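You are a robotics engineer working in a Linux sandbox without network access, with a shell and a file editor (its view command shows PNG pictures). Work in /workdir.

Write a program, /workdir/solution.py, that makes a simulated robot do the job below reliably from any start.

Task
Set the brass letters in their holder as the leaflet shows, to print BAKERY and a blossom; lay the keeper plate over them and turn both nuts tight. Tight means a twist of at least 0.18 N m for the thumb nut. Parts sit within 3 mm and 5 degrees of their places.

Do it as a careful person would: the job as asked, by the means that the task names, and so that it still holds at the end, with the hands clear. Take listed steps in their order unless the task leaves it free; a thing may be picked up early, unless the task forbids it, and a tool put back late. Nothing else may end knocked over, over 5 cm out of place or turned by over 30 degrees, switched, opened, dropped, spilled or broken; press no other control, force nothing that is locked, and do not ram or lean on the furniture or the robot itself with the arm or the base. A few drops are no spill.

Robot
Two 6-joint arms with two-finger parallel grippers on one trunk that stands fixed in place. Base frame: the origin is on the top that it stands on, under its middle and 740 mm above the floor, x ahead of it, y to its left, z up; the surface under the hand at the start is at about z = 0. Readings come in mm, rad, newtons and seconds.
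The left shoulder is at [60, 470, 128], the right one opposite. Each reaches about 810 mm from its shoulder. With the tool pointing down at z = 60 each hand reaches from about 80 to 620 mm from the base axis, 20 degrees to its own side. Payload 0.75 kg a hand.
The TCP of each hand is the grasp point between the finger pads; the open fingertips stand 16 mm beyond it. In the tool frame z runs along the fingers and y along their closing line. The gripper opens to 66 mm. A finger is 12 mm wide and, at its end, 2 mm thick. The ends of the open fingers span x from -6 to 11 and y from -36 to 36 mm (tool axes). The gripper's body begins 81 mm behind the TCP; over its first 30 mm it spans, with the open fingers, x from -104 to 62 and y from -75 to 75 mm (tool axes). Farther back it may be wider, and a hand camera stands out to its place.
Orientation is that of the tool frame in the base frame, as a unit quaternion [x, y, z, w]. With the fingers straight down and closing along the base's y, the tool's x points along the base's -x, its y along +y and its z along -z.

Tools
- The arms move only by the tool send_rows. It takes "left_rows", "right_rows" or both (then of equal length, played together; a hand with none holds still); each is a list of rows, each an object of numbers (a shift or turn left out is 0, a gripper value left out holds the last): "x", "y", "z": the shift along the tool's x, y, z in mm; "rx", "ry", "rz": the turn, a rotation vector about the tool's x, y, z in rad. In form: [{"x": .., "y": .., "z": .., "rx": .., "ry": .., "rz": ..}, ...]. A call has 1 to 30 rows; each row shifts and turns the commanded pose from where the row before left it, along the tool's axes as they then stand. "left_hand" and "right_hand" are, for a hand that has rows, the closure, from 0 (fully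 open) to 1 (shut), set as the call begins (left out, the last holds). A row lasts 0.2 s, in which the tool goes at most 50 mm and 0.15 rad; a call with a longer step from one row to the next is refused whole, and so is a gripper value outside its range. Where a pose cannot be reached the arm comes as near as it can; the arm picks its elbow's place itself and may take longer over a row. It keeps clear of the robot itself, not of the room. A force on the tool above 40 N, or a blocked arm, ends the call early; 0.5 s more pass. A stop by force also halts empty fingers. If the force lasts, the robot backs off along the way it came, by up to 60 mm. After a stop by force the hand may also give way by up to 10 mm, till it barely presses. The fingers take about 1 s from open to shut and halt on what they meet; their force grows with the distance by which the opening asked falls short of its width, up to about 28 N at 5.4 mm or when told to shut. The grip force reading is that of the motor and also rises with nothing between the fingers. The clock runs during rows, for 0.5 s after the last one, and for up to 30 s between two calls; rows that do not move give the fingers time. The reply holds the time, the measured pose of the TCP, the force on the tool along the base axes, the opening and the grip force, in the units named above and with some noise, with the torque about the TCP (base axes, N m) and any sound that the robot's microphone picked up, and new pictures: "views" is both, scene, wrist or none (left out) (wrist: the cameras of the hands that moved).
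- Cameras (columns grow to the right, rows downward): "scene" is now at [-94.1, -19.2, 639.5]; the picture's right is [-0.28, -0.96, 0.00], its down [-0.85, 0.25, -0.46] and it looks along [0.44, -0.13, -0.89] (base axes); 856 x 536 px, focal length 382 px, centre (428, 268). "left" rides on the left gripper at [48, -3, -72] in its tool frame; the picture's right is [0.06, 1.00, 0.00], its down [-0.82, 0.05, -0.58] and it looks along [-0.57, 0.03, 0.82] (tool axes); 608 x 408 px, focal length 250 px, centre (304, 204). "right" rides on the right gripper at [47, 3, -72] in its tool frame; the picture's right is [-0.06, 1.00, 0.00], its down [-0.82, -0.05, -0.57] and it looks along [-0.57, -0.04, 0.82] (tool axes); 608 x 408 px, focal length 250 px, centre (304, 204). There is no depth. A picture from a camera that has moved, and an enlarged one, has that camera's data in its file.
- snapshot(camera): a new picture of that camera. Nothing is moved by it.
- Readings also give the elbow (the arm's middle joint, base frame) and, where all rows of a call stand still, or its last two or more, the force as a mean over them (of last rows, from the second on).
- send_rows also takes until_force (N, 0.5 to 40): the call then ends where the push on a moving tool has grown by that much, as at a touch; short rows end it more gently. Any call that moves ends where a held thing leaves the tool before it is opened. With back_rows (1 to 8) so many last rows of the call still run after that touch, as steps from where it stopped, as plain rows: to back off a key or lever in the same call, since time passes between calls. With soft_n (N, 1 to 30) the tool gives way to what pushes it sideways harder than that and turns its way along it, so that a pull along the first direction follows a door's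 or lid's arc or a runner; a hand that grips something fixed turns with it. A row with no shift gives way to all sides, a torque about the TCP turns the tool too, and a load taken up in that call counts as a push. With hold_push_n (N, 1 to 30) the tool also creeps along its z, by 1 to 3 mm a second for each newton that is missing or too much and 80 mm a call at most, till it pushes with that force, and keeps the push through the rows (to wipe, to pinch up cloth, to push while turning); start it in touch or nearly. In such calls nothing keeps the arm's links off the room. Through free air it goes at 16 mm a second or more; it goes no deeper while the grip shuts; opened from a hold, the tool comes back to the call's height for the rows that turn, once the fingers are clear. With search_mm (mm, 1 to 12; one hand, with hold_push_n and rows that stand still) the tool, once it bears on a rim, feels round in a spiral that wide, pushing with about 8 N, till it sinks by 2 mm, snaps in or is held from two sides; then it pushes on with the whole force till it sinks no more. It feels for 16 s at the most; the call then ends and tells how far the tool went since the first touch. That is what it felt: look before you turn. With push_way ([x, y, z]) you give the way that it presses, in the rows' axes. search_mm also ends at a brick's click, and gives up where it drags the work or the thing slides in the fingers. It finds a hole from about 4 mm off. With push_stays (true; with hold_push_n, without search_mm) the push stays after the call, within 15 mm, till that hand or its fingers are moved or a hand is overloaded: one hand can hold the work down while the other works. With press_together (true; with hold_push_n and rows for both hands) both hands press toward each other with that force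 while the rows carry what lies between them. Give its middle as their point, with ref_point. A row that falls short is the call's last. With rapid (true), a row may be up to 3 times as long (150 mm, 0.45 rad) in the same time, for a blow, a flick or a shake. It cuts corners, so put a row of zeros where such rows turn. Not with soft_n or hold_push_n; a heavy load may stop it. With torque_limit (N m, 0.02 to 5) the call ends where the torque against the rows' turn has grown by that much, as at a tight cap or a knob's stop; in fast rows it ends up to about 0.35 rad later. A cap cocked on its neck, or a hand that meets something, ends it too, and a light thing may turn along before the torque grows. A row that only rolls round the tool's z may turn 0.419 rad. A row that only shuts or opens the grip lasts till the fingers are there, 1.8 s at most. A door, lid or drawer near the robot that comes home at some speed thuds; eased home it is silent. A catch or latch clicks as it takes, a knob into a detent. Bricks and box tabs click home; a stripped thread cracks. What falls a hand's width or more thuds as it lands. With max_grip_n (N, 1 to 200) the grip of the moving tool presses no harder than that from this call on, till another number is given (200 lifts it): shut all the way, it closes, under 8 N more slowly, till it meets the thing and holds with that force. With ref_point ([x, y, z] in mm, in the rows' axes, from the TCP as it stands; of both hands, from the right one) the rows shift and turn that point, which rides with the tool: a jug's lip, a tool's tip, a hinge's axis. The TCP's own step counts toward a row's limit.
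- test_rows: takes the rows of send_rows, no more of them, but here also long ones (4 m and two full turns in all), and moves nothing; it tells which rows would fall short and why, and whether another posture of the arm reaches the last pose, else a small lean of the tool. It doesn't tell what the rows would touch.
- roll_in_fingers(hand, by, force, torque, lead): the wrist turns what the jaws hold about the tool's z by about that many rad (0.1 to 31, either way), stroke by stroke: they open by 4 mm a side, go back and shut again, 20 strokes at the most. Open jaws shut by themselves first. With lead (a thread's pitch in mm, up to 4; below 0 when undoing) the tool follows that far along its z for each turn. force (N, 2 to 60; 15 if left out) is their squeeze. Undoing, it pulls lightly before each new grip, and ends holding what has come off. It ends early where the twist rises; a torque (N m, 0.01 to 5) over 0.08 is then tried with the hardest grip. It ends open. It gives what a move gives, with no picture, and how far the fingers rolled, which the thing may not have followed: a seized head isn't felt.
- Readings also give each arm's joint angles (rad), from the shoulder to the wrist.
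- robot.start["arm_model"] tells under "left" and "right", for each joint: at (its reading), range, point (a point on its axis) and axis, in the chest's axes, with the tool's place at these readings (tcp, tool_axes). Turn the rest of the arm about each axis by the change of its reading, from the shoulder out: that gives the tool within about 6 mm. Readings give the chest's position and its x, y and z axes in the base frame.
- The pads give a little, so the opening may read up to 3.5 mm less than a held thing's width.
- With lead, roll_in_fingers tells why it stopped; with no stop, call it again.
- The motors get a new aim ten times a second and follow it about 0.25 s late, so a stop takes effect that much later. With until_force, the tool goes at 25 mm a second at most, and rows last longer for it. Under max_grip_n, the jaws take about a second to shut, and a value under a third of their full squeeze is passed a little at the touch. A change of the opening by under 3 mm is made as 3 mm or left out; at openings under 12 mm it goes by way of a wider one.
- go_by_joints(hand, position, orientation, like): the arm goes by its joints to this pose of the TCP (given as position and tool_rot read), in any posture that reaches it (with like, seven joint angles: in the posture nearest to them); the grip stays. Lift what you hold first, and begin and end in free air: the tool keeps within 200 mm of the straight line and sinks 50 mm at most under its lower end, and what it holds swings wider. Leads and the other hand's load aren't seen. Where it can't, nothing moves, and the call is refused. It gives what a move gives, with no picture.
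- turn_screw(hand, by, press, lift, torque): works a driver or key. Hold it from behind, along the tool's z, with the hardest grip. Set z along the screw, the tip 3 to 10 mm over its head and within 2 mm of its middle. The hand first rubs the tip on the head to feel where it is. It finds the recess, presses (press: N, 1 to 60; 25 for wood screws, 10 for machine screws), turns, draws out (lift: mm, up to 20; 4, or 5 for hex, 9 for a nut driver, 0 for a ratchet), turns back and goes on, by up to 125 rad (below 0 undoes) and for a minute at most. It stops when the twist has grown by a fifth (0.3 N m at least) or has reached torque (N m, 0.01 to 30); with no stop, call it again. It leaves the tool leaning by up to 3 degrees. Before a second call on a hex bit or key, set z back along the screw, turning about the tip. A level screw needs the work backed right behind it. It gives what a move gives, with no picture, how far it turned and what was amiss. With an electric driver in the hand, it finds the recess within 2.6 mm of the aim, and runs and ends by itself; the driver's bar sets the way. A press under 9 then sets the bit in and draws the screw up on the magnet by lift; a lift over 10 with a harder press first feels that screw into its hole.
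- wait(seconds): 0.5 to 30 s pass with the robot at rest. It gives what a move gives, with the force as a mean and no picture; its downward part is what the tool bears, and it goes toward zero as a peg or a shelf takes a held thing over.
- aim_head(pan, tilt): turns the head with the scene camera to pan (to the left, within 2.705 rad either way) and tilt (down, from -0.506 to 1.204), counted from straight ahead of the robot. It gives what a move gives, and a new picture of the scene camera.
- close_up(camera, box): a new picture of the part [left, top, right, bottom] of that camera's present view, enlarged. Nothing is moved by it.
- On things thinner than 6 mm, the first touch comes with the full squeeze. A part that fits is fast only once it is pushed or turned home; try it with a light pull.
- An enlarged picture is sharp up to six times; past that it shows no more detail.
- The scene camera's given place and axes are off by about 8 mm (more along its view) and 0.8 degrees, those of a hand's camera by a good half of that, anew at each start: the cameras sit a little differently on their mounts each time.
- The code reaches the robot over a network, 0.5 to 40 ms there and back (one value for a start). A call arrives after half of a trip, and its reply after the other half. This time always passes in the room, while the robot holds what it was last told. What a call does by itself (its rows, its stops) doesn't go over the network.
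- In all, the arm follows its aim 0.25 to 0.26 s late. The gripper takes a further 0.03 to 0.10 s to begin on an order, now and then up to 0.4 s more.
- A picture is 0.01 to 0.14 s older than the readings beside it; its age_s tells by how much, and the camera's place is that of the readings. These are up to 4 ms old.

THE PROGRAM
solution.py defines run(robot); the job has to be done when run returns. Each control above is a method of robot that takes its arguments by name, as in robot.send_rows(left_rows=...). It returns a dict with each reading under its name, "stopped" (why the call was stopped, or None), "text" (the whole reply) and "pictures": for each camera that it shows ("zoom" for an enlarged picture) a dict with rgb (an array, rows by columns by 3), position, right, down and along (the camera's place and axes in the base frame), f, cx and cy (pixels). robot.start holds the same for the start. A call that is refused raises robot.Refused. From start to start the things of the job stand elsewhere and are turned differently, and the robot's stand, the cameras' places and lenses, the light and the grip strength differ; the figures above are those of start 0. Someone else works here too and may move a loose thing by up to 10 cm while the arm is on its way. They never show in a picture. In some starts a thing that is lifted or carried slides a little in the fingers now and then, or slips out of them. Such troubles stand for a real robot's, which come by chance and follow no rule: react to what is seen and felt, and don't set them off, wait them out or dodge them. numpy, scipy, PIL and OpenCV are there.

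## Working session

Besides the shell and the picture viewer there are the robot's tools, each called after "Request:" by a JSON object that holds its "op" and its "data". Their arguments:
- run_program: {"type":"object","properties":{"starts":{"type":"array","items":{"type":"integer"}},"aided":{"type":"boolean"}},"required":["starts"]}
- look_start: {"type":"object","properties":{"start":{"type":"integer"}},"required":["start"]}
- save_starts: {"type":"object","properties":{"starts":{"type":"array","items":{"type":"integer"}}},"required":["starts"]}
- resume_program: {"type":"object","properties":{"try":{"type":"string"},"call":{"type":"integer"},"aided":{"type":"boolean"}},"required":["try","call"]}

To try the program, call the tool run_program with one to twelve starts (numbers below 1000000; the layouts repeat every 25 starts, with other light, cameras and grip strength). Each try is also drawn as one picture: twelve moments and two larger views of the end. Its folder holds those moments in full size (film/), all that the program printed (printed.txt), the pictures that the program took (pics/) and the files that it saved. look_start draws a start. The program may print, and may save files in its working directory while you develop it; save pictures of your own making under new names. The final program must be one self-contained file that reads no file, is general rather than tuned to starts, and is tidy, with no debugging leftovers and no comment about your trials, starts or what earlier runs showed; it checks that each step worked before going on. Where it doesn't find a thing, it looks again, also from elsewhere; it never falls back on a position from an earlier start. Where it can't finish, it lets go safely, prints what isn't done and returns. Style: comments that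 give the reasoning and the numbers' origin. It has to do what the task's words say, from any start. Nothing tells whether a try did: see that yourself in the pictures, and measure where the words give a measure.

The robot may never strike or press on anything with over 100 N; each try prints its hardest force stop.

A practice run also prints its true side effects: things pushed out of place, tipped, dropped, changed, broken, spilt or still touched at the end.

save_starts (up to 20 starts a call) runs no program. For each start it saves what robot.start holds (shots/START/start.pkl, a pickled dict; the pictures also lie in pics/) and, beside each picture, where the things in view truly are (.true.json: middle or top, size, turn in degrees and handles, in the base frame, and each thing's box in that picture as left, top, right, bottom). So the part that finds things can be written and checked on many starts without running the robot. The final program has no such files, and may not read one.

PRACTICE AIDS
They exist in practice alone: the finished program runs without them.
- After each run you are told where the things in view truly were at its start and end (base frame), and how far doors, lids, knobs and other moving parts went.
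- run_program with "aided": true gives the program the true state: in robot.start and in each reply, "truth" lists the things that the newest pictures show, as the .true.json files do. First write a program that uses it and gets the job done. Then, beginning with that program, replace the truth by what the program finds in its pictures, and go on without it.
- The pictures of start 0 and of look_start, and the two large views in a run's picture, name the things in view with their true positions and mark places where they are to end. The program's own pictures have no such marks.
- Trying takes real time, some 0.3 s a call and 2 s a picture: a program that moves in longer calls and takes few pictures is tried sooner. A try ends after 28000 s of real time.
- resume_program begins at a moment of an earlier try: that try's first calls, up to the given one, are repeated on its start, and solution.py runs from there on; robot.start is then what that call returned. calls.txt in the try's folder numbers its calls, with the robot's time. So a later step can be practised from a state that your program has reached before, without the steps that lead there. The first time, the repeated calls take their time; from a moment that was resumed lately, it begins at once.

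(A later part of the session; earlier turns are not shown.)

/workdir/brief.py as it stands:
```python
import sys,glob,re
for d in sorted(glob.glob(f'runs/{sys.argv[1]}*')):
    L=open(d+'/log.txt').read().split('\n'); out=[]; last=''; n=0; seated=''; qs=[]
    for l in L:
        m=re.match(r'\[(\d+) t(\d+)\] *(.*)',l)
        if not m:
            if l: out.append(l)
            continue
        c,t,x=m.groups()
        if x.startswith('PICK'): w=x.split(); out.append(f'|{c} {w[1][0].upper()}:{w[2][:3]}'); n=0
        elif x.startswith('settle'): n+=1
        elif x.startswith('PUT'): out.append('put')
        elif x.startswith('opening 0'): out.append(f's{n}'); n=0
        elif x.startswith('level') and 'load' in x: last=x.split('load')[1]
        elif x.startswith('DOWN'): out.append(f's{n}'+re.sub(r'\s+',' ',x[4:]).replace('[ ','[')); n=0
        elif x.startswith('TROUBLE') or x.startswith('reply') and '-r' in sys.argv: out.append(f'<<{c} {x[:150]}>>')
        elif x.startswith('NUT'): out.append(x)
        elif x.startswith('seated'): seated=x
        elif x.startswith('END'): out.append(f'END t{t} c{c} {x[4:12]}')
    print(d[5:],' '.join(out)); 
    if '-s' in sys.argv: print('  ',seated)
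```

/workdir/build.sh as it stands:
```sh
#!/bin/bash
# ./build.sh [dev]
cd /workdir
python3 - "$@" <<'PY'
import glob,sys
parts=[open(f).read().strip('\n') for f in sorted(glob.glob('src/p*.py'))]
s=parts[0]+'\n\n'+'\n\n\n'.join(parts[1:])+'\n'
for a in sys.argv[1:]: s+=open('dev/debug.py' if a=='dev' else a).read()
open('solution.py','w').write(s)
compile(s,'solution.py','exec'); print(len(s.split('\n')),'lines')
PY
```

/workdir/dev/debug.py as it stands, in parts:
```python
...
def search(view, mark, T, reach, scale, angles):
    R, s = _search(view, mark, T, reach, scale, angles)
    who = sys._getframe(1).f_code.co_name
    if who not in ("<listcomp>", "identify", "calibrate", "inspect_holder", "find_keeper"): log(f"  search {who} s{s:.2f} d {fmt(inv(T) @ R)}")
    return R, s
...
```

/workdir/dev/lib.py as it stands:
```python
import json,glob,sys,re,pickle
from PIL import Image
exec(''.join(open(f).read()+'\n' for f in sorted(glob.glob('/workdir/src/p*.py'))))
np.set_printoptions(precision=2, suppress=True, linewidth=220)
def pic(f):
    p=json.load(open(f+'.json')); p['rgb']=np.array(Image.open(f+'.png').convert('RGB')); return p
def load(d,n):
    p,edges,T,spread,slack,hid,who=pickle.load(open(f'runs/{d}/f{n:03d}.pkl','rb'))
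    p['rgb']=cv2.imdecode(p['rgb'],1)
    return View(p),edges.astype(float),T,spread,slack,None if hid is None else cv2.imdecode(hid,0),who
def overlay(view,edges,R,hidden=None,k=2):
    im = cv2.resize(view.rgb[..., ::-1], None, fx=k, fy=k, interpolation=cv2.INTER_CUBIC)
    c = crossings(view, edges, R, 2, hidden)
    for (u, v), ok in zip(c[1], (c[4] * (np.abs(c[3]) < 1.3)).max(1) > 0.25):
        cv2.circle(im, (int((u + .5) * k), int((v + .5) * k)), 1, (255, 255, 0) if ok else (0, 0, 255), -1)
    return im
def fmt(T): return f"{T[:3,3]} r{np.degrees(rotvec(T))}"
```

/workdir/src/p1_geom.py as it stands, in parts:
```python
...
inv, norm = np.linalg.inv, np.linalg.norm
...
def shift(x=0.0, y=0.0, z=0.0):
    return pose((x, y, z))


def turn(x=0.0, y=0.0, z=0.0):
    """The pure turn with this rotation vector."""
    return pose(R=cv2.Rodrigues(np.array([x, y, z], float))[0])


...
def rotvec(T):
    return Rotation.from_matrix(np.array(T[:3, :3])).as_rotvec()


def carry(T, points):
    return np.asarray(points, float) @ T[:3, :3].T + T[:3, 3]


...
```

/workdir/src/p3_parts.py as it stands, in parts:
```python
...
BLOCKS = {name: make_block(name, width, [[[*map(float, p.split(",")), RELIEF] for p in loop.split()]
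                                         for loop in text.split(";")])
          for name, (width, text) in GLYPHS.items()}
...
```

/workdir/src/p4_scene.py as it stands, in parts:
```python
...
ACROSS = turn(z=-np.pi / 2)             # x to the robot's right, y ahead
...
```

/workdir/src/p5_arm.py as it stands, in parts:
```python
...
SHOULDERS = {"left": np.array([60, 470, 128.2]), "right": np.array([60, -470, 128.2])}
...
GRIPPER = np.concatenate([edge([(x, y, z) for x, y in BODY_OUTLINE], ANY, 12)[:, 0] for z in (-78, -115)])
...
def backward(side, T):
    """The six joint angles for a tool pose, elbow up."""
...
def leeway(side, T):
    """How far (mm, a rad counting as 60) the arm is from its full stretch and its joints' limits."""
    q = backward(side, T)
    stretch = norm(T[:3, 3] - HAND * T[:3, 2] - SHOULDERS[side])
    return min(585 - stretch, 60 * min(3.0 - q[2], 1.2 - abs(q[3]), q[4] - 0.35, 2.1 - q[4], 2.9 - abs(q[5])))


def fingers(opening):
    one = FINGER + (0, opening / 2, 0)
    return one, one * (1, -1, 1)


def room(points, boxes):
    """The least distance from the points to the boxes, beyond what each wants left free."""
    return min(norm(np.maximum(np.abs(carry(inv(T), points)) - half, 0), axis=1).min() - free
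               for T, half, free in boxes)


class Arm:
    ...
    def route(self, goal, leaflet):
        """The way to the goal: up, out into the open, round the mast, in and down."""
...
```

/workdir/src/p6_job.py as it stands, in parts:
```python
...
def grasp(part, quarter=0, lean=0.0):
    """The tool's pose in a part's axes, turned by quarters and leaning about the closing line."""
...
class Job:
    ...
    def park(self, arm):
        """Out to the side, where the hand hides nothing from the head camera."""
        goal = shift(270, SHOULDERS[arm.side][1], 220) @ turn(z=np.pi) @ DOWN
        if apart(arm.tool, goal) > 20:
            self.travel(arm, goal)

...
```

```bash
cd /workdir && python3 brief.py 022_start7; grep -n "" runs/022_start7/log.txt | sed -n 1,200p | awk -F: '$1>=8' | cut -c1-190 | awk '/PICK/{c++} c>=2' | head -60
```

```text
022_start7 |26 L:B s2 put |52 R:B s3 <<71 TROUBLE the hand's camera doesn't make out the holder>> put <<89 TROUBLE the B is not in sight>> <<104 TROUBLE the B is not in sight>> <<118 TROUBLE the B is not in sight>> <<131 TROUBLE the B is not in sight>> <<141 TROUBLE the B is not in sight>> <<153 TROUBLE the B is not in sight>> END t175 c156 cpu 62.4
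42:[52 t70] PICK right B [91.8 74.6  0. ] h-179.9 tilt[-0. -0.] hold [-4.3  0.  26.5] r[-0.  0.  0.]
43:[54 t80]  move right [96.1 74.6 69. ] err [  3.8   1.1 -12.6] r[-1.3 -0.6  0.2] F[ 0.9 10.2 -1.2]
44:[55 t83]  opening 35.2 -> 34.9
45:[56 t85]  settle right [96.1 74.6 64. ] err [4.9 1.8 0.2] r[ 0.  -0.7 -0.9] lead [-4.9 -1.8 -0.2] F[-0.2  0.8  1.7]
46:[57 t85]   search sight s0.95 d [ 6.7 -7.3 -0. ] r[ 0. -0. -0.]
47:[57 t85]   fit4 sight q0.94 d [-0.7 -0.4 -2.4] r[-1.3  0.3 -0.5]
48:[57 t85]   level [85.5 80.8 -2.4] h179.5 tilt[ 0. -0.] bias [-1.3  0.3  0. ]
49:[58 t87]  settle right [89.8 80.8 41.6] err [ 1.8 -0.8  0.1] r[-0.1 -0.1  0.1] lead [-6.7 -1.  -0.3] F[ 0.6 -1.8  2. ]
50:[59 t87]   fit5 sight q0.93 d [-0.4  0.5  0.3] r[-0.   0.4  0. ]
51:[59 t87]   level [85.5 80.3 -2.1] h179.5 tilt[ 0. -0.] bias [-1.3  0.7  0. ]
52:[60 t89]  settle right [89.8 80.3 41.9] err [-0.7 -0.3  0.8] r[0.2 0.  0.2] lead [-5.  -1.1 -1.1] F[0.1 1.6 2.4]
53:[61 t89]   fit6 sight q0.93 d [ 0.  -0.  -0.1] r[-0.  -0.2  0.1]
54:[61 t89]   level [85.7 80.3 -2.2] h179.6 tilt[0. 0.] bias [-1.4  0.5  0. ]
55:[62 t90]  move right [90.  80.3 24.3] err [-0.8  0.6  1. ] r[-0.1 -0.2  0.2] F[-1.   0.7  1.7]
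56:[63 t92]  opening 0.0 -> 20.2
57:[64 t94]  move right [89.  80.5 78.2] err [ -0.5  -4.5 -20.8] r[-2.5  0.1  0.1] F[ 0.6  1.5 -4. ]
58:[65 t94]   fit7 check_grip q0.93 d [-0.1 -0.   0.1] r[-0.1 -0.1  0.4]
59:[65 t94]   grip [  3.4  -0.  -25.3] r[-0.2 -0.3  0.1] w20.2
60:[66 t95]   reply send_rows {} | right hand out of reach, approached as far as the arm can: row 3 (row 3: the arm is stretched; short by 3.0 mm and 0.0 rad) right joints allow a turn about
61:[66 t95]  move right [ 160.2 -156.9   86. ] err [-41.3 261.6  -1.9] r[ -2.7  -2.2 -89.6] F[-1.8 -6.2 -1.3]
62:[67 t97]  settle right [ 160.2 -156.9   76. ] err [-40.1 260.8   0.6] r[ -2.5  -2.5 -90. ] lead [  35.1 -261.9   -1.7] F[-0.4 -4.4 -0.1]
63:[69 t97]   fit8 check_grip q0.91 d [ 0. -0. -0.] r[-0. -0. -0.]
64:[69 t97]   grip [  3.4  -0.1 -25.4] r[-0.2 -0.3  0.1] w20.2
65:[69 t97]   search sight_holder s0.04 d [-18.8  -5.   -0. ] r[-0.  0. -3.]
66:[69 t97]   fit9 sight_holder q0.70 d [ 0.  -3.3 -2.2] r[-0.1 -1.   2.1]
67:[69 t97]   fit10 sight_holder q0.66 d [0.5 0.1 0.1] r[0.1 1.  0.4]
68:[69 t97]   level [152.1 -41.8  18.9] h-90.4 tilt[0. 0.] bias [-1.4  0.5  0. ] load [-143.9  -36.3   32.4] r[  2.5  -2.6 -89.5]
69:[70 t99]   reply send_rows {} | right hand out of reach, approached as far as the arm can: row 7 (row 7: the arm would meet the robot's body; short by 8.0 mm and 0.052 rad) right joints a
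70:[70 t99]  settle right [151.6 -96.   64. ] err [-146.3  181.2    5.1] r[ -1.2  -2.2 -38.3] lead [ 181.4 -443.1   -6.8] F[-1.9 11.7 -0.6]
71:[71 t99]   fit11 check_grip q0.92 d [-0.1  0.   0. ] r[0.1 0.1 0.2]
72:[71 t99]   grip [  3.3  -0.  -25.3] r[-0.1 -0.2  0.3] w20.2
73:[71 t99]   fit12 sight_holder q0.00 d [ 0.  0. -0.] r[-0.  0. -0.]
74:[71 t99] TROUBLE the hand's camera doesn't make out the holder
75:[72 t100]  move right [  5.3  85.2 104.1] err [0.1 0.6 5.4] r[ 0.2 -0.2  0.3] F[ 0.7 -5.6 -3.9]
76:[72 t100] PUT right [  75. -120.    0.] h180.0 tilt[0. 0.]
77:[73 t104]   reply send_rows {} | right hand out of reach, approached as far as the arm can: row 7 (row 7: the arm would meet the robot's body; short by 28.0 mm and 0.087 rad) right joints
78:[73 t104]  move right [  71.8 -113.8   62.9] err [-33.4 123.5  48. ] r[-1.5 -1.1 37.2] F[ 1.  10.7 -0.2]
79:[74 t105]   reply send_rows {} | right hand out of reach, approached as far as the arm can: row 1 (row 1: the arm would meet the robot's body; short by 5.0 mm and 0.052 rad) right joints 
80:[74 t105]  settle right [  71.8 -113.8   36.9] err [-32.8 121.6  72. ] r[-1.6 -1.5 35.6] lead [ 214.2 -564.7  -78.8] F[-0.2  8.9 -0.3]
81:[75 t106]   reply send_rows {} | right hand out of reach, approached as far as the arm can: row 1 (row 1: the arm would meet the robot's body; short by 7.0 mm and 0.035 rad) right joints 
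82:[75 t106]  move right [  71.8 -113.8   30.9] err [-32.9 121.6  77.9] r[-1.5 -1.6 35.6] F[ 0.7  8.2 -1.1]
83:[76 t108]  opening 34.2 -> 34.2
84:[77 t110]   reply send_rows {} | right hand out of reach, approached as far as the arm can: row 9 (row 9: the arm is stretched; short by 13.0 mm and 0.035 rad) right joints allow a turn a
85:[77 t110]  move right [ 34.6   5.9 153.7] err [38.1 67.2 48.5] r[-0.4 -0.8 24.6] F[-0.9  1.2  1. ]
86:[78 t111]   reply send_rows {} | right hand out of reach, approached as far as the arm can: row 1 (row 1: the arm is stretched; short by 10.0 mm and 0.052 rad) right joints allow a turn a
87:[79 t113]   reply send_rows {} | right hand out of reach, approached as far as the arm can: row 6 (row 6: the arm would meet the robot's body; short by 15.0 mm and 0.07 rad) right joints 
88:[79 t113]  move right [ 270. -470.  220.] err [-257.3  477.   -21.2] r[-2.4 -3.  43.1] F[-1.7  8.7  1.9]
89:[89 t114] SURVEY holder [162.9 -62.4  21. ] h-85.4 tilt[-0. -0.] keeper [275.1 -94.7  14. ] h-85.1 tilt[-0.  0.] cov False nuts [] leaflet [407.5 -50.    0. ] h-93.0 tilt[0. 0.]
90:[89 t114]    seated 
91:[89 t114]    loose F:80,-331,-85 blo:299,-263,-82 ?:101,-234,-0 ?:227,-110,-0 ?:107,-90,-0 ?:225,-82,-0 nut:73,-54,-7 A:359,-19,96 ?:5,88,-0 ?:149,92,-0 P:70,130,-86 ?:253,182,-0 K:178,19
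92:[89 t114] TROUBLE the B is not in sight
93:[90 t122]   reply send_rows {} | right hand out of reach, approached as far as the arm can: row 3 (row 3: the arm is stretched; short by 16.0 mm and 0.017 rad) right joints allow a turn a
94:[91 t124]   reply send_rows {} | right hand out of reach, approached as far as the arm can: row 3 (row 3: the arm would meet the robot's body; short by 16.0 mm and 0.0 rad) right joints a
95:[91 t124]  move right [ 270. -470.  220.] err [-272.6  534.5  -27.1] r[-2.9 -2.8 49.5] F[-1.7 12.3  2.2]
96:[104 t124] SURVEY holder [160.7 -60.7  21. ] h-90.1 tilt[-0. -0.] keeper [275.1 -94.6  14. ] h-85.2 tilt[-0.  0.] cov False nuts [] leaflet [407.5 -50.    0. ] h-93.0 tilt[0. 0.]
97:[104 t124]    seated 
98:[104 t124]    loose blo:299,-263,-82 ?:173,-218,-0 ?:105,-184,-0 ?:105,-146,-0 ?:103,-114,-0 A:359,-19,96 ?:195,96,-0 ?:-31,178,-0 ?:3,218,-0 ?:247,268,-0 Y:83,276,125 ?:197,306,-0 E:11,3
99:[104 t124] TROUBLE the B is not in sight
100:[105 t135]   reply send_rows {} | right hand out of reach, approached as far as the arm can: row 1 (row 1: the arm is stretched; short by 23.0 mm and 0.035 rad) right joints allow a turn
101:[106 t136]   reply send_rows {} | right hand out of reach, approached as far as the arm can: row 1 (row 1: the arm would meet the robot's body; short by 19.0 mm and 0.017 rad) right join
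```

```bash
cd /workdir && python3 brief.py 022_start12 | cut -c1-900; grep -n "PICK left Y" runs/022_start12/log.txt | head -3; awk '/PICK left Y/{c++} c==1' runs/022_start12/log.txt | cut -c1-190 | head -40
```

```text
022_start12 |26 L:B s3 put |58 R:B s2 s4 [-0.8 -0.4 0.6] |91 R:A s2 s3 [-1. -0.4 0.5] |122 L:K s2 put |148 R:K s2 s5 [0.2 -0.4 0.4] |181 L:E s3 put |210 R:E s4 s3 [-1.1 -0.4 0.3] |245 R:R s3 s3 [0.4 -0.4 0.2] |278 L:Y <<294 TROUBLE the hand doesn't come to rest over the Y>> |301 L:Y <<317 TROUBLE the hand doesn't come to rest over the Y>> |327 L:Y <<343 TROUBLE the hand doesn't come to rest over the Y>> |352 L:Y <<368 TROUBLE the hand doesn't come to rest over the Y>> |373 L:Y <<389 TROUBLE the hand doesn't come to rest over the Y>> |402 L:Y <<418 TROUBLE the hand doesn't come to rest over the Y>> |427 L:Y <<443 TROUBLE the hand doesn't come to rest over the Y>> |453 L:Y <<459 TROUBLE the Y is not where it was>> END t620 c460 cpu 92.2
366:[278 t413] PICK left Y [ 73.1 356.3  -0. ] h146.6 tilt[-0. -0.] hold [-11.4   0.   24.4] r[ -0.  -28.6  -0. ]
403:[301 t437] PICK left Y [ 73.  356.3  -0. ] h146.5 tilt[-0. -0.] hold [-11.4   0.   24.4] r[ -0.  -28.6  -0. ]
442:[327 t464] PICK left Y [ 73.  356.3  -0. ] h146.5 tilt[-0. -0.] hold [-11.4   0.   24.4] r[ -0.  -28.6  -0. ]
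[278 t413] PICK left Y [ 73.1 356.3  -0. ] h146.6 tilt[-0. -0.] hold [-11.4   0.   24.4] r[ -0.  -28.6  -0. ]
[279 t421]   reply send_rows {} | left hand out of reach, approached as far as the arm can: row 19 (row 19: the arm would meet the robot's body; short by 7.0 mm and 0.0 rad) left joints allo
[279 t421]  move left [ 82.7 350.   67. ] err [ 0.2 -9.3 19.4] r[-0.5 -0.2 -0.1] F[ 0.8 -3.  -1. ]
[280 t423]  opening 35.2 -> 35.3
[281 t425]  settle left [ 82.7 350.   62. ] err [ 0.3 -8.9 18.7] r[-1.  -0.3 -0.2] lead [ -3.8   9.2 -23. ] F[-0.1 -0.1  0.9]
[282 t425]   search sight s0.90 d [2.7 6.  0. ] r[-0.  0.  6.]
[282 t425]   fit77 sight q0.88 d [-2.3 -0.2  4.4] r[-0.8  4.4 -0.2]
[282 t425]   level [ 64.1 353.6   5.9] h152.4 tilt[-0. -0.] bias [1.3 2.2 0. ]
[283 t426]   reply send_rows {} | left hand out of reach, approached as far as the arm can: row 1 (row 1: the arm would meet the robot's body; short by 10.0 mm and 0.07 rad) left joints allo
[283 t426]  settle left [ 74.2 348.3  47.9] err [ 3.7 -6.1 26. ] r[-0.3  3.3 -3.4] lead [ -7.5  15.3 -48.9] F[ 3.2 -2.   0.3]
[284 t426]   fit78 sight q0.90 d [-0.4 -0.7 -0.2] r[-0.1  0.6  0.2]
[284 t426]   level [ 64.1 354.3   5.8] h152.6 tilt[-0. -0.] bias [1.5 2.8 0. ]
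[285 t427]   reply send_rows {} | left hand out of reach, approached as far as the arm can: row 1 (row 1: the arm would meet the robot's body; short by 8.0 mm and 0.052 rad) left joints allo
[285 t427]  settle left [ 74.2 349.   47.9] err [ 2.9 -7.  26.2] r[-0.4  3.9 -3.5] lead [ -8.5  19.2 -62.2] F[ 0.8 -3.7  0.2]
[286 t427]   fit79 sight q0.87 d [-0.7  0.2 -0.3] r[-0.   0.7 -0.2]
[286 t427]   level [ 63.9 354.2   5.7] h152.3 tilt[-0. -0.] bias [1.8 3.4 0. ]
[287 t428]   reply send_rows {} | left hand out of reach, approached as far as the arm can: row 3 (row 3: the arm would meet the robot's body; short by 6.0 mm and 0.017 rad) left joints allo
[287 t428]  settle left [ 74.  348.9  47.8] err [-2.2 -8.9 36.4] r[-2.5  4.9 -2.5] lead [ -4.4  23.4 -81.2] F[ 0.  -0.1  0.6]
[288 t428]   fit80 sight q0.87 d [ 1.3 -0.5  0.2] r[ 0.2  0.4 -0.2]
[288 t428]   level [ 62.6 355.6   6.1] h152.1 tilt[-0. -0.] bias [2.2 3.7 0. ]
[289 t429]   reply send_rows {} | left hand out of reach, approached as far as the arm can: row 3 (row 3: the arm would meet the robot's body; short by 4.0 mm and 0.017 rad) left joints allo
[289 t429]  settle left [ 72.7 350.3  48.1] err [ -4.1 -10.4  42.6] r[-3.4  5.9 -1.9] lead [ -2.   27.1 -96.4] F[ 2.1 -0.8  0.9]
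[290 t429]   fit81 sight q0.84 d [ 1.2 -0.1  0.3] r[ 0.1  0.3 -0.1]
[290 t429]   level [ 61.2 356.5   6.5] h152.0 tilt[-0. -0.] bias [2.4 3.9 0. ]
[291 t430]   reply send_rows {} | left hand out of reach, approached as far as the arm can: row 1 (row 1: the arm would meet the robot's body; short by 7.0 mm and 0.035 rad) left joints allo
[291 t430]  settle left [ 71.3 351.2  48.5] err [ -2.4 -11.6  41.9] r[-3.3  5.9 -1.6] lead [  -3.2   32.8 -114. ] F[ 1.6 -0.7  0.7]
[292 t430]   fit82 sight q0.85 d [-0.3  0.1  0.1] r[-0.   0.2  0. ]
[292 t430]   level [ 61.1 356.5   6.6] h152.0 tilt[-0. -0.] bias [2.5 4.2 0. ]
[293 t431]   reply send_rows {} | left hand out of reach, approached as far as the arm can: row 1 (row 1: the arm would meet the robot's body; short by 7.0 mm and 0.017 rad) left joints allo
[293 t431]  settle left [ 71.2 351.1  48.7] err [ -2.4 -11.5  41.7] r[-3.2  6.1 -1.6] lead [  -2.1   37.2 -130.2] F[ 1.7 -0.1  0.7]
[294 t431]   fit83 sight q0.87 d [ 0.   0.1 -0. ] r[0. 0. 0.]
[294 t431]   level [ 61.1 356.5   6.6] h152.1 tilt[-0.  0.] bias [2.5 4.1 0. ]
[294 t431] TROUBLE the hand doesn't come to rest over the Y
[295 t436]  move left [270. 470. 220.] err [ 36.1 -20.5 -78.1] r[-0.3  1.8  0.3] F[ 0.2  0.1 -1.8]
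[301 t437] SURVEY holder [ 160.4 -110.2   21. ] h-90.0 tilt[-0. -0.] keeper [ 266.  -108.4   14. ] h-97.3 tilt[-0.  0.] cov False nuts [] leaflet [420.  -77.5   0. ] h-85.0 tilt[0. 0.]
[301 t437]    seated B:0.14,-0.4,1.2 A:-0.53,-0.3,0.4 K:-0.11,-0.4,0.5 E:-0.02,-0.3,0.5 R:-0.14,0.1,0.6
[301 t437]    loose blo:300,-375,50 ?:-97,-372,-0 blo:300,-375,50 nut:203,-358,-0 ?:-77,-344,-0 P:70,80,-86 ?:407,128,-0 nut:137,133,3 Y:73,356,147 ?:-103,420,-0 ?:-75,420,-0 ?:137,420,-0
```

```bash
cd /workdir && grep -m1 "out of reach" runs/022_start7/log.txt; grep -m1 "out of reach" runs/022_start12/log.txt; sed -n 64,68p runs/022_start7/calls.txt | cut -c1-300; cat > dev/lay.py <<'E'
import json,glob,numpy as np
def layouts():
    L={}
    for s in range(25):
        th={}
        for t in (s,s+25):
            for f in glob.glob(f'/workdir/shots/{t}/pics/*.true.json'):
                for x in json.load(open(f))['things']:
                    th[(x['name'],round(x['centre'][0]/20),round(x['centre'][1]/20)) if x['name']=='thumb nut' else x['name']]=x
            break
        L[s]=list(th.values())
    return L
if __name__=='__main__':
    for s,th in layouts().items():
        out=[]
        for x in th:
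            n=x['name']
            if 'block' in n or 'nut' in n:
                p=np.array(x['centre'][:2]); ds=min(np.linalg.norm(p-(60,470)),np.linalg.norm(p-(60,-470))); dm=np.linalg.norm(p)
                if n.split()[1] in 'pf': continue
                if ds<160 or dm<125: out.append(f"{n.split()[1][:3] if 'letter' in n else n.split()[0][:3]}({p[0]:.0f},{p[1]:.0f},{x['yaw']:.0f}) {'S%d'%ds if ds<160 else 'M%d'%dm}")
        print(s,len([x for x in th if 'block' in x['name'] or 'nut' in x['name']]),' '.join(out))
E
python3 dev/lay.py
```

```text
[66 t95]   reply send_rows {} | right hand out of reach, approached as far as the arm can: row 3 (row 3: the arm is stretched; short by 3.0 mm and 0.0 rad) right joints allow a turn about the tool's z of: [1.571, -4.363]
[279 t421]   reply send_rows {} | left hand out of reach, approached as far as the arm can: row 19 (row 19: the arm would meet the robot's body; short by 7.0 mm and 0.0 rad) left joints allow a turn about the tool's z of: [1.222, 0.0]
64 93.7 s send_rows
65 93.7 s close_up
66 94.9 s send_rows
67 96.9 s send_rows
68 96.9 s close_up
0 11 thu(101,333,2) S143
1 11 thu(151,353,-163) S148
2 11 a(179,-396,-142) S140 k(120,334,33) S148 thu(22,83,-46) M85
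3 11 e(-11,82,-155) M82 blo(29,-117,-109) M120
4 10 k(6,84,52) M84
5 9 k(107,62,84) M123 e(-27,105,-88) M108 blo(188,-493,-161) S130 thu(147,-338,-3) S158
6 11 a(59,-72,-52) M93 r(26,-319,119) S154
7 11 e(11,351,-39) S128 r(163,-370,108) S143 thu(73,-54,20) M90
8 10 
9 10 
10 11 thu(79,-49,31) M92
11 11 blo(129,-332,-90) S154
12 11 y(73,355,146) S115
13 10 thu(179,-386,12) S145
14 11 y(12,341,-44) S137
15 10 a(-62,-54,-167) M82
16 11 thu(215,-452,15) S156
17 11 k(-1,114,-107) M114
18 11 a(36,-94,-90) M100
19 11 r(1,-123,-20) M123
20 10 
21 11 a(144,-361,-61) S137
22 11 a(213,-463,71) S153 y(7,86,124) M86
23 11 r(3,-109,171) M109
24 11 r(112,-338,38) S141 blo(200,-402,37) S155
```

```bash
cd /workdir && cat > dev/t1.py <<'E'

def run(robot):
    j=Job(robot); arm=j.left
    j.park(arm)
    T=shift(73,356)@turn(z=np.radians(146.6))
    leaf=shift(420,-77)@ACROSS
    for q,lean in ((0,-.5),(0,.5),(1,.5),(2,.5)):
        goal=T@grasp(BLOCKS['Y'],q,lean)
        path=arm.route(goal,leaf)
        path=path[:-2:3]+path[-2:]
        rows=[];last=arm.aim
        for a in path:
            s=inv(last)@a; last=a
            rows.append(dict(zip(("x", "y", "z", "rx", "ry", "rz"), map(float, (*s[:3, 3], *rotvec(s))))))
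        t=time.time()
        r=robot.test_rows(left_rows=rows)
        print(q,lean,len(rows),round(time.time()-t,2),{k:v for k,v in r.items() if k in ('text','stopped')}, list(r))
E
./build.sh dev dev/t1.py
```

```text
1275 lines
```

Request:
{"op": "run_program", "data": {"starts": [12]}}

```text
start 12: the program ran to its end; ended at 5 s after 7 calls; force stops 0; side effects: none; picture: runs/023_start12/film.png
truly, at the start (base frame, mm): letter b block middle [223.0, 257.0, 12.0], turned -64.0 degrees; letter a block middle [54.0, -280.0, 12.0], turned 107.0 degrees; letter k block middle [220.0, 135.0, 12.0], turned -65.0 degrees; letter e block middle [135.0, 196.0, 12.0], turned -153.0 degrees; letter r block middle [363.0, -153.0, 12.0], turned 17.0 degrees; letter y block middle [73.0, 355.0, 12.0], turned 146.0 degrees; blossom block middle [299.0, -373.0, 12.0], turned -130.0 degrees; keeper plate middle [265.0, -108.0, 17.0], turned -97.0 degrees; thumb nut middle [136.0, 132.0, 5.0], turned 72.0 degrees; thumb nut middle [202.0, -356.0, 5.0], turned -128.0 degrees; keeper rest middle [265.0, -108.0, 7.0], turned -97.0 degrees; leaflet middle [509.0, -63.0, 133.0], turned -85.0 degrees; type holder middle [160.0, -110.0, 20.0], turned -90.0 degrees; letter p block middle [70.0, 80.0, 12.0], turned -86.0 degrees; letter f block middle [80.0, -380.0, 12.0], turned -85.0 degrees; gold foil reel middle [560.0, -440.0, 50.0], turned 90.0 degrees
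truly, at the end (base frame, mm): letter b block middle [223.0, 257.0, 12.0], turned -64.0 degrees; letter a block middle [54.0, -280.0, 12.0], turned 107.0 degrees; letter k block middle [220.0, 135.0, 12.0], turned -65.0 degrees; letter e block middle [135.0, 196.0, 12.0], turned -153.0 degrees; letter r block middle [363.0, -153.0, 12.0], turned 17.0 degrees; letter y block middle [73.0, 355.0, 12.0], turned 146.0 degrees; blossom block middle [299.0, -373.0, 12.0], turned -130.0 degrees; keeper plate middle [265.0, -108.0, 17.0], turned -97.0 degrees; thumb nut middle [136.0, 132.0, 5.0], turned 72.0 degrees; thumb nut middle [202.0, -356.0, 5.0], turned -128.0 degrees; keeper rest middle [265.0, -108.0, 7.0], turned -97.0 degrees; leaflet middle [509.0, -63.0, 133.0], turned -85.0 degrees; type holder middle [160.0, -110.0, 20.0], turned -90.0 degrees; cake slice blank right side middle [217.0, 643.0, 1.0], turned to -0.0 degrees (shut 90.0, open 0.0); cake slice blank right ear middle [109.0, 610.0, 1.0], turned to -0.0 degrees (shut 107.0, open 0.0); cake slice blank middle [207.0, 700.0, 1.0], turned -90.0 degrees
truly, parts that move: cake slice blank right side turns from 90 (shut) to 0 (open) degrees: -0 at the start, -0 to -0 on the way, -0 at the end; cake slice blank right ear turns from 107 (shut) to 0 (open) degrees: -0 at the start, -0 to -0 on the way, -0 at the end
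0 -0.5 5 0.23 {'stopped': None, 'text': "left hand would fall short: row 4, 5 (row 4: the arm would meet the robot's body; short by 19.0 mm and 0.035 rad; no clear posture reaches the last pose from here)"} ['stopped', 'text', 'left hand would fall short', 'pictures']
0 0.5 6 0.13 {'stopped': None, 'text': "left hand would fall short: row 5, 6 (row 5: the arm would meet the robot's body; short by 25.0 mm and 0.0 rad; no clear posture reaches the last pose from here)"} ['stopped', 'text', 'left hand would fall short', 'pictures']
1 0.5 9 0.12 {'stopped': None, 'text': "left hand would fall short: row 8, 9 (row 8: the arm would meet the robot's body; short by 23.0 mm and 0.017 rad; no clear posture reaches the last pose from here)"} ['stopped', 'text', 'left hand would fall short', 'pictures']
2 0.5 9 0.12 {'stopped': None, 'text': "left hand would fall short: row 8, 9 (row 8: the arm would meet the robot's body; short by 14.0 mm and 0.0 rad; no clear posture reaches the last pose from here)"} ['stopped', 'text', 'left hand would fall short', 'pictures']
```

```bash
cd /workdir && cat > dev/t2.py <<'E'

import re
def first_bad(robot,arm,path):
    rows=[];last=arm.aim
    for a in path:
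        s=inv(last)@a; last=a
        rows.append(dict(zip(("x", "y", "z", "rx", "ry", "rz"), map(float, (*s[:3, 3], *rotvec(s))))))
    t=robot.test_rows(**{arm.side+'_rows':rows})['text']
    m=re.search(r'\(row (\d+): ([^;]*);',t)
    return (int(m.group(1))-1,m.group(2)) if m else (None,t)
def run(robot):
    j=Job(robot); arm=j.left
    j.park(arm); j.park(j.right)
    leaf=shift(600,-77)@ACROSS
    out=[]
    for centre,dirs,radii in ((SHOULDERS['left'][:2],(-85,-40),np.arange(230,85,-8)),(np.zeros(2),(95,40),np.arange(200,55,-8))):
      for d in dirs:
        for phi in range(30,360,30):
            for lean in (-0.75,-0.5,-0.25,0,0.25,0.5,0.75):
                if centre[0]==0 and abs(lean) in (0.25,0.75): continue
                u=np.array([np.cos(np.radians(d)),np.sin(np.radians(d))])
                def at(r):
                    p=centre+u*r; out=np.arctan2(*(p-SHOULDERS['left'][:2])[::-1])
                    return shift(*p)@turn(z=np.radians(phi+d))@grasp(BLOCKS['Y'],0,lean)
                path=arm.route(at(radii[0]),leaf)
                k=max(1,int(np.ceil((len(path)-2)/8)))
                path=path[:-2:k]+path[-2:]
                n=len(path)-1
                path+=[at(r) for r in radii[1:]]
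                try: i,why=first_bad(robot,arm,path)
                except robot.Refused as e: i,why=0,str(e)
                out.append((tuple(centre),d,phi,lean,None if i is None else i-n,why,[p for p in path[n:]]))
    pickle.dump(out,open('map.pkl','wb'))
    print(out[0][:6],set(o[5][:60] for o in out))
E
./build.sh dev dev/t2.py
```

```text
1292 lines
```

Request:
{"op": "run_program", "data": {"starts": [12], "aided": true}}

```text
start 12: the program ran to its end; ended at 17 s after 224 calls; force stops 0; side effects: none; picture: runs/024_start12/film.png
truly, at the start (base frame, mm): letter b block middle [223.0, 257.0, 12.0], turned -64.0 degrees; letter a block middle [54.0, -280.0, 12.0], turned 107.0 degrees; letter k block middle [220.0, 135.0, 12.0], turned -65.0 degrees; letter e block middle [135.0, 196.0, 12.0], turned -153.0 degrees; letter r block middle [363.0, -153.0, 12.0], turned 17.0 degrees; letter y block middle [73.0, 355.0, 12.0], turned 146.0 degrees; blossom block middle [299.0, -373.0, 12.0], turned -130.0 degrees; keeper plate middle [265.0, -108.0, 17.0], turned -97.0 degrees; thumb nut middle [136.0, 132.0, 5.0], turned 72.0 degrees; thumb nut middle [202.0, -356.0, 5.0], turned -128.0 degrees; keeper rest middle [265.0, -108.0, 7.0], turned -97.0 degrees; leaflet middle [509.0, -63.0, 133.0], turned -85.0 degrees; type holder middle [160.0, -110.0, 20.0], turned -90.0 degrees; letter p block middle [70.0, 80.0, 12.0], turned -86.0 degrees; letter f block middle [80.0, -380.0, 12.0], turned -85.0 degrees; gold foil reel middle [560.0, -440.0, 50.0], turned 90.0 degrees
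truly, at the end (base frame, mm): letter b block middle [223.0, 257.0, 12.0], turned -64.0 degrees; letter a block middle [54.0, -280.0, 12.0], turned 107.0 degrees; letter k block middle [220.0, 135.0, 12.0], turned -65.0 degrees; letter e block middle [135.0, 196.0, 12.0], turned -153.0 degrees; letter r block middle [363.0, -153.0, 12.0], turned 17.0 degrees; letter y block middle [73.0, 355.0, 12.0], turned 146.0 degrees; blossom block middle [299.0, -373.0, 12.0], turned -130.0 degrees; keeper plate middle [265.0, -108.0, 17.0], turned -97.0 degrees; thumb nut middle [136.0, 132.0, 5.0], turned 72.0 degrees; thumb nut middle [202.0, -356.0, 5.0], turned -128.0 degrees; cake slice blank right side middle [217.0, 643.0, 1.0], turned to -0.0 degrees (shut 90.0, open 0.0); letter f block middle [80.0, -380.0, 12.0], turned -85.0 degrees; cake slice blank right ear middle [109.0, 610.0, 1.0], turned to -0.0 degrees (shut 107.0, open 0.0); cake slice blank middle [207.0, 700.0, 1.0], turned -90.0 degrees; silver foil reel middle [540.0, -520.0, 30.0], turned 90.0 degrees; gold foil reel middle [560.0, -440.0, 50.0], turned 90.0 degrees
truly, parts that move: cake slice blank right side turns from 90 (shut) to 0 (open) degrees: -0 at the start, -0 to -0 on the way, -0 at the end; cake slice blank right ear turns from 107 (shut) to 0 (open) degrees: -0 at the start, -0 to -0 on the way, -0 at the end
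((np.float64(60.0), np.float64(470.0)), -85, 30, -0.75, 0, "the arm would meet the robot's body") {'joint 6 at its end (1 is at the shoulder)', 'every row is in reach', "the arm would meet the robot's body"}
```

```bash
cd /workdir && cat > dev/m1.py <<'E'
exec(open('dev/lib.py').read())
out=pickle.load(open('runs/024_start12/map.pkl','rb'))
tab=collections.defaultdict(dict)
for c,d,phi,lean,i,why,path in out:
    r0=230 if c[0] else 200
    if i is None: s=' ok '; k=len(path)-1
    elif i<=0: s='  X ' if 'body' in why else '  J '; k=None
    else: s=f"{r0-8*(i-1):3d}{'b' if 'body' in why else 'j'}"; k=i-1
    if k is not None:
        q=backward('left',path[k]); 
        box=[(shift(z=350), (0, 0, 350), 33 + 6), (shift(), (0, 0, 0), 66)]+[(shift(*shoulder[:2], 60), (0, 0, 60), 85) for shoulder in SHOULDERS.values()]
        tips = [f[:4] + (f[4:8] - f[:4]) * s for f in fingers(35) for s in (0, 0.3, 0.6, 1)]
        s+=f"({room(carry(path[k],np.concatenate([GRIPPER,*tips])),box):3.0f},{leeway('left',path[k]):3.0f})"
    else: s+=' '*9
    tab[(c[0],d)].setdefault(phi,[]).append(s)
for k,v in tab.items():
    print(k)
    for phi,l in v.items(): print(f'{phi:4d}',' '.join(l))
E
python3 dev/m1.py
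```

```text
(np.float64(60.0), -85)
  30   X             X           182b(-11, 12) 150b(-22, 15) 142b(-13,  5) 126b( -2, -2) 118b( 20, -6)
  60 214b( 25, 16) 206b( 20, 18) 182b(  6, 17) 166b(  3, 18) 158b( 10, 22) 150b( 19, 12) 142b( 31,  3)
  90 174b( 28, 27) 174b( 19, 23) 166b(  6, 20) 166b(  6, 19) 166b(  6, 19) 158b(  2, 20) 166b( 18, 12)
 120 142b( 37, 32) 150b( 31, 27) 166b( 26, 24) 166b( 10, 19) 174b(  2, 16) 190b(  7, 16) 198b( 11, 16)
 150 118b( 21, 33) 126b( 29, 28) 142b( 23, 23) 150b(  9, 16) 174b(  7, 12) 190b( -1,  7) 214b(  2, -7)
 180 102b( 15, 32) 102b( 14, 24) 110b( -3, 18) 126b(-12, 12) 182b( 14, 12) 206b( 12, -4) 214b(  1,-116)
 210 110b( 13, 32) 118b( 21, 26) 134b( 15, 22) 150b(  9, 16) 174b(  7, 12) 190b( -1,  7) 206b( -6, -5)
 240 134b( 29, 31) 142b( 24, 26) 150b( 11, 21) 166b( 10, 19) 174b(  2, 16) 198b( 14, 17) 214b( 26, 16)
 270 166b( 21, 26) 166b( 12, 22) 166b(  6, 20) 166b(  6, 19) 166b(  6, 19) 174b( 17, 23) 174b( 25, 13)
 300 214b( 25, 16) 190b(  5, 16) 174b( -2, 16) 174b( 11, 20) 166b( 18, 23) 158b( 27, 12) 142b( 31,  3)
 330   X             X           174b(-18, 11) 166b( -7, 18) 142b(-13,  5) 126b( -2, -2) 126b( 28, -6)
(np.float64(60.0), -40)
  30   X           230b( 19, 10) 182b(-11, 12) 166b( -7, 18) 142b(-13,  5) 134b(  5, -2) 126b( 28, -6)
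  60 206b( 18, 17) 206b( 20, 18) 190b( 14, 18) 182b( 19, 21) 174b( 26, 25) 158b( 27, 12) 142b( 31,  3)
  90 166b( 21, 26) 174b( 19, 23) 174b( 14, 21) 174b( 14, 20) 174b( 14, 21) 174b( 17, 23) 174b( 25, 13)
 120 142b( 37, 32) 142b( 24, 26) 166b( 26, 24) 174b( 18, 20) 190b( 18, 19) 198b( 14, 17) 214b( 26, 16)
 150 118b( 21, 33) 118b( 21, 26) 126b(  7, 20) 150b(  9, 16) 166b( -1, 11) 198b(  7,  8) 214b(  2, -7)
 180 102b( 15, 32) 102b( 14, 24) 110b( -3, 18) 126b(-12, 12) 142b(-26,  6) 214b( 20, -5) 222b(  9,-116)
 210 126b( 29, 35) 126b( 29, 28) 134b( 15, 22) 158b( 17, 18) 174b(  7, 12) 190b( -1,  7) 222b( 10, -9)
 240 142b( 37, 32) 150b( 31, 27) 166b( 26, 24) 182b( 26, 22) 182b( 10, 17) 190b(  7, 16) 206b( 18, 17)
 270 174b( 28, 27) 174b( 19, 23) 174b( 14, 21) 174b( 14, 20) 174b( 14, 21) 174b( 17, 23) 166b( 18, 12)
 300 214b( 25, 16) 206b( 20, 18) 190b( 14, 18) 182b( 19, 21) 166b( 18, 23) 150b( 19, 12) 142b( 31,  3)
 330   X             X           174b(-18, 11) 158b(-15, 16) 134b(-20,  5) 126b( -2, -2) 118b( 20, -6)
(np.float64(0.0), 95)
  30 128b(-30, 43)  88b(-34, 37)  72b(-13, 18)
  60 128b( -3, 44) 112b( -5, 35)  96b( 12, 35)
  90 104b(  3, 34) 112b( -2, 34) 104b( -3, 36)
 120  88b(  5, 18) 104b( -4, 32) 128b( -3, 15)
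 150  72b( -4, -1)  80b(-14,  2) 136b( -9, -6)
 180  ok ( -9, -1)  80b(-12,  1) 136b(-12, -3)
 210  72b( -4, 18)  80b(-14, 33) 112b(-31, 17)
 240  88b(  5, 35) 104b( -4, 35) 128b( -3, 36)
 270 104b(  3, 45) 104b(-10, 35) 104b( -3, 34)
 300 128b( -3, 42) 112b( -5, 35)  96b( 12, 17)
 330 144b(-17, 38) 128b(  3, 34)  72b(-13, -0)
(np.float64(0.0), 40)
  30 128b(-30, 32)  88b(-34, 39)  72b(-13,  3)
  60 128b( -3, 29) 104b(-13, 38)  96b( 12, -3)
  90 104b(  3, 33) 104b(-10, 38) 104b( -3, 13)
 120  88b(  5, 45)  96b(-11, 39) 128b( -3, 31)
 150  64b(-11, 37)  72b(-22, 40) 104b(-32, 42)
 180  ok ( -9, 22)  72b(-20, 38) 136b(-12, 25)
 210  72b( -4,  2)  80b(-14,  7) 104b(-32,  3)
 240 168j( 82,-11) 192j( 82,-10)   J          
 270 104b(  3, 13) 104b(-10, 25) 104b( -3, 13)
 300 128b( -3, 30) 104b(-13, 38)  88b(  4, 36)
 330 128b(-30, 41) 104b(-18, 38)  64b(-20, 37)
```

```bash
cd /workdir && grep -h "slipped\|left the tool\|thud" runs/0{1,2}*/log.txt | cut -c1-170 | head; echo; awk '/PICK right nut/{c++} c>=3' runs/022_start15/log.txt | grep -v "fit\|level\|search\|settle\|move\|loose\|seated" | cut -c1-150 | sed -n 1,110p
```

```text
[439 t658]   reply send_rows {} | right joints allow a turn about the tool's z of: [3.491, -2.443] stopped in row 8 (right hand): the held thing left the tool; the comman
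[439 t658] TROUBLE the right arm was stopped: stopped in row 8 (right hand): the held thing left the tool; the commanded pose is now the measured one
<run_path>.Trouble: the right arm was stopped: stopped in row 8 (right hand): the held thing left the tool; the commanded pose is now the measured one
[497 t799]   reply send_rows {'torque_limit': 0.18} | right joints allow a turn about the tool's z of: [4.887, -1.047] stopped in row 3 (right hand): the held thing left 
[121 t729]   reply send_rows {} | right joints allow a turn about the tool's z of: [3.316, -2.618] stopped in row 7 (right hand): the held thing left the tool; the comman
[121 t729] TROUBLE the right arm was stopped: stopped in row 7 (right hand): the held thing left the tool; the commanded pose is now the measured one
[380 t596]   reply send_rows {} | right joints allow a turn about the tool's z of: [2.618, -3.316] stopped in row 4 (right hand): the held thing left the tool; the comman
[380 t596] TROUBLE the right arm was stopped: stopped in row 4 (right hand): the held thing left the tool; the commanded pose is now the measured one
[506 t777]   reply send_rows {'torque_limit': 0.3} | right joints allow a turn about the tool's z of: [0.349, -5.585] heard: thud
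[697 t1029]   reply send_rows {'torque_limit': 0.18} | right joints allow a turn about the tool's z of: [4.363, -1.571] stopped in row 6 (right hand): the held thing left

[450 t707] PICK right nut [176.4 -47.6   0. ] h-14.5 tilt[-0. -0.] hold [-1.5  0.  19.5] r[-0.  0.  0.]
[453 t719]  opening 40.0 -> 40.3
[459 t726]  opening 0.0 -> 24.8
[461 t727]   grip [  1.1   0.2 -19.8] r[ 0.2  0.3 -0.7] w24.8
[465 t733]   grip [  0.9   0.1 -19.8] r[ 0.1  0.5 -0.7] w24.4
[467 t735]   grip [  0.9   0.1 -19.9] r[ 0.   0.5 -0.7] w24.4
[471 t742]   roll 2.82 False [ 116.  -163.2   53.6] M[-12.  -5.  17.]
[472 t744]  opening 38.1 -> 38.1
[474 t747]  opening 52.1 -> 52.2
[482 t754] SURVEY holder [109.6 -58.9  21. ] h-90.1 tilt[-0. -0.] keeper [110.3 -60.4  21. ] h-90.1 tilt[-0.  0.] cov True nuts [array([102.7,  -0. , 
[485 t769]  opening 40.0 -> 40.3
[491 t776]  opening 0.0 -> 24.8
[492 t782]   roll 5.40 False [ 112.1 -163.1   55. ] M[ 0. -6. 11.]
[493 t784]  opening 39.5 -> 39.6
[494 t788]   roll -5.40 False [ 111.4 -164.    53.6] M[ 3.  0. -8.]
[497 t790]  opening 0.0 -> 24.4
[498 t798]   roll 5.39 False [ 111.8 -164.7   51.9] M[ 1.  3. 11.]
[499 t800]  opening 39.5 -> 39.2
[500 t803]   roll -5.39 False [ 111.3 -164.5   51.9] M[ 2.  2. -5.]
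[503 t806]  opening 0.0 -> 24.4
[504 t814]   roll 5.38 False [ 111.6 -164.5   50.9] M[-12.   2.   8.]
[505 t816]  opening 39.5 -> 39.2
[506 t819]   roll -5.39 False [ 111.  -164.9   50.7] M[11. -1. -5.]
[511 t824]  opening 40.0 -> 39.2
[517 t831]  opening 0.0 -> 24.4
[518 t837]   roll 5.40 False [ 111.9 -164.7   50.6] M[ 3. -3. 11.]
[519 t839]  opening 39.5 -> 39.6
[520 t843]   roll -5.39 False [ 111.5 -165.4   50. ] M[ 6. -3. -8.]
[525 t848]  opening 40.0 -> 39.6
[531 t855]  opening 0.0 -> 24.8
[532 t861]   roll 5.40 False [ 112.  -164.6   50. ] M[  8. -10.  10.]
[533 t863]  opening 39.5 -> 40.0
[534 t867]   roll -5.40 False [ 110.5 -164.6   49.2] M[-7. -1. -3.]
[537 t869]  opening 0.0 -> 24.4
[538 t877]   roll 5.39 False [ 111.7 -164.9   48.3] M[-12.  -2.  13.]
[539 t879]  opening 39.5 -> 39.2
[540 t883]   roll -5.39 False [ 110.5 -164.8   48. ] M[ 5.  5. -9.]
[545 t888]  opening 40.0 -> 39.2
[553 t897]  opening 0.0 -> 24.4
[554 t904]   roll 5.40 False [ 111.5 -163.9   48.6] M[-8.  8. 15.]
[555 t906]  opening 39.5 -> 39.2
[556 t909]   roll -5.39 False [ 110.8 -164.6   47.8] M[-1.  0. -5.]
[559 t912]  opening 0.0 -> 24.8
[560 t914]   reply send_rows {'torque_limit': 0.18} | right joints allow a turn about the tool's z of: [5.236, -0.873] stopped in row 4 (right hand): 
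[560 t914]   roll 5.39 True [ 111.  -164.4   47.6] M[ -6.  -4. -31.]
[561 t916]  opening 39.5 -> 39.2
[562 t917]   roll -0.55 False [ 111.  -164.3   47.7] M[-8.  1. -5.]
[568 t921]   torque 0.09 q7 -2.646
[569 t924]  opening 0.0 -> 24.1
[573 t927]   torque 0.20 q7 -2.639
[577 t931]   torque 0.23 q7 -2.625
[581 t935]   torque 0.24 q7 -2.609
[585 t939]   torque 0.25 q7 -2.595
[589 t943]   torque 0.23 q7 -2.58
[593 t946]   torque 0.23 q7 -2.56
[597 t950]   torque 0.22 q7 -2.543
[601 t954]   torque 0.23 q7 -2.524
[605 t958]   torque 0.23 q7 -2.506
[609 t962]   torque 0.29 q7 -2.498
[613 t966]   torque 0.20 q7 -2.478
[617 t970]   torque 0.32 q7 -2.475
[617 t970] NUT twist 0.23
[618 t972]  opening 38.4 -> 38.5
[620 t974]  opening 52.5 -> 52.5
[627 t986] SURVEY holder [109.6 -60.2  21. ] h-90.3 tilt[-0. -0.] keeper [110.3 -61.9  21. ] h-90.3 tilt[-0.  0.] cov True nuts [array([102.7,  -0. , 
[627 t986] PICK right nut [ 130.8 -226.     0. ] h-73.4 tilt[-0. -0.] hold [-1.5  0.  19.5] r[-0.  0.  0.]
[629 t995]  opening 40.0 -> 40.3
[637 t1004]  opening 0.0 -> 24.8
[639 t1005]   grip [  2.    0.1 -19.3] r[-0.  -0.1 -0.3] w24.8
[643 t1012]   grip [  1.9   0.1 -19.3] r[-0.3 -0.  -0.3] w24.8
[645 t1014]   grip [  1.8   0.1 -19.9] r[-0.3 -0.1 -0.3] w24.4
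[652 t1028]   roll 2.76 False [111.8  40.5  49.8] M[19.  1.  5.]
[653 t1030]  opening 38.1 -> 38.1
[655 t1033]  opening 52.1 -> 52.2
[662 t1041] SURVEY holder [109.6 -60.2  21. ] h-90.3 tilt[-0. -0.] keeper [110.3 -61.9  21. ] h-90.3 tilt[-0.  0.] cov True nuts [array([102.7,  -0. ,
[665 t1054]  opening 40.0 -> 40.3
[671 t1061]  opening 0.0 -> 24.1
[672 t1066]   roll 4.00 False [110.2  41.6  47.1] M[-5.  5.  5.]
[673 t1068]  opening 39.5 -> 39.2
[674 t1070]   roll -4.00 False [110.2  38.9  45.6] M[-9.  2. -5.]
[679 t1076]  opening 40.0 -> 39.2
[685 t1083]  opening 0.0 -> 24.8
[686 t1090]   roll 3.99 False [110.7  40.5  49.4] M[-5. -3.  9.]
[687 t1092]  opening 39.5 -> 39.6
[688 t1094]   roll -3.99 False [109.9  39.   47.6] M[-3.  0. -5.]
[691 t1097]  opening 0.0 -> 24.1
[692 t1102]   roll 3.99 False [110.4  40.4  48.1] M[-3. -1.  7.]
[693 t1104]  opening 39.5 -> 39.2
[694 t1107]   roll -3.99 False [110.1  39.   46.8] M[-1.  6. -5.]
[699 t1112]  opening 40.0 -> 39.2
[705 t1120]  opening 0.0 -> 24.8
[706 t1125]   roll 3.99 False [110.5  41.2  48.5] M[12. -2.  5.]
[707 t1127]  opening 39.5 -> 40.0
[708 t1129]   roll -3.99 False [110.1  39.7  47.4] M[ 2.  5. -5.]
[713 t1135]  opening 40.0 -> 40.0
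[719 t1142]  opening 0.0 -> 24.4
[720 t1148]   roll 4.00 False [110.5  41.   48.4] M[-1.  3.  9.]
[721 t1150]  opening 39.5 -> 39.2
[722 t1152]   roll -4.00 False [109.5  40.5  47.3] M[ 4.  3. -3.]
[727 t1158]  opening 40.0 -> 39.2
[733 t1165]  opening 0.0 -> 24.4
[734 t1172]   roll 4.00 False [111.4  39.8  49.2] M[-16.   7.  14.]
[735 t1175]  opening 39.5 -> 39.6
[736 t1177]   roll -3.99 False [110.6  38.8  46.2] M[ 1.  0. -3.]
[741 t1183]  opening 40.0 -> 39.6
[747 t1190]  opening 0.0 -> 24.8
[748 t1195]   roll 3.99 False [110.4  40.3  46.7] M[ 6.  0. 10.]
[749 t1197]  opening 39.5 -> 39.6
[750 t1200]   roll -3.99 False [109.5  38.8  44.9] M[ 5.  2. -7.]
[755 t1205]  opening 40.0 -> 39.6
```

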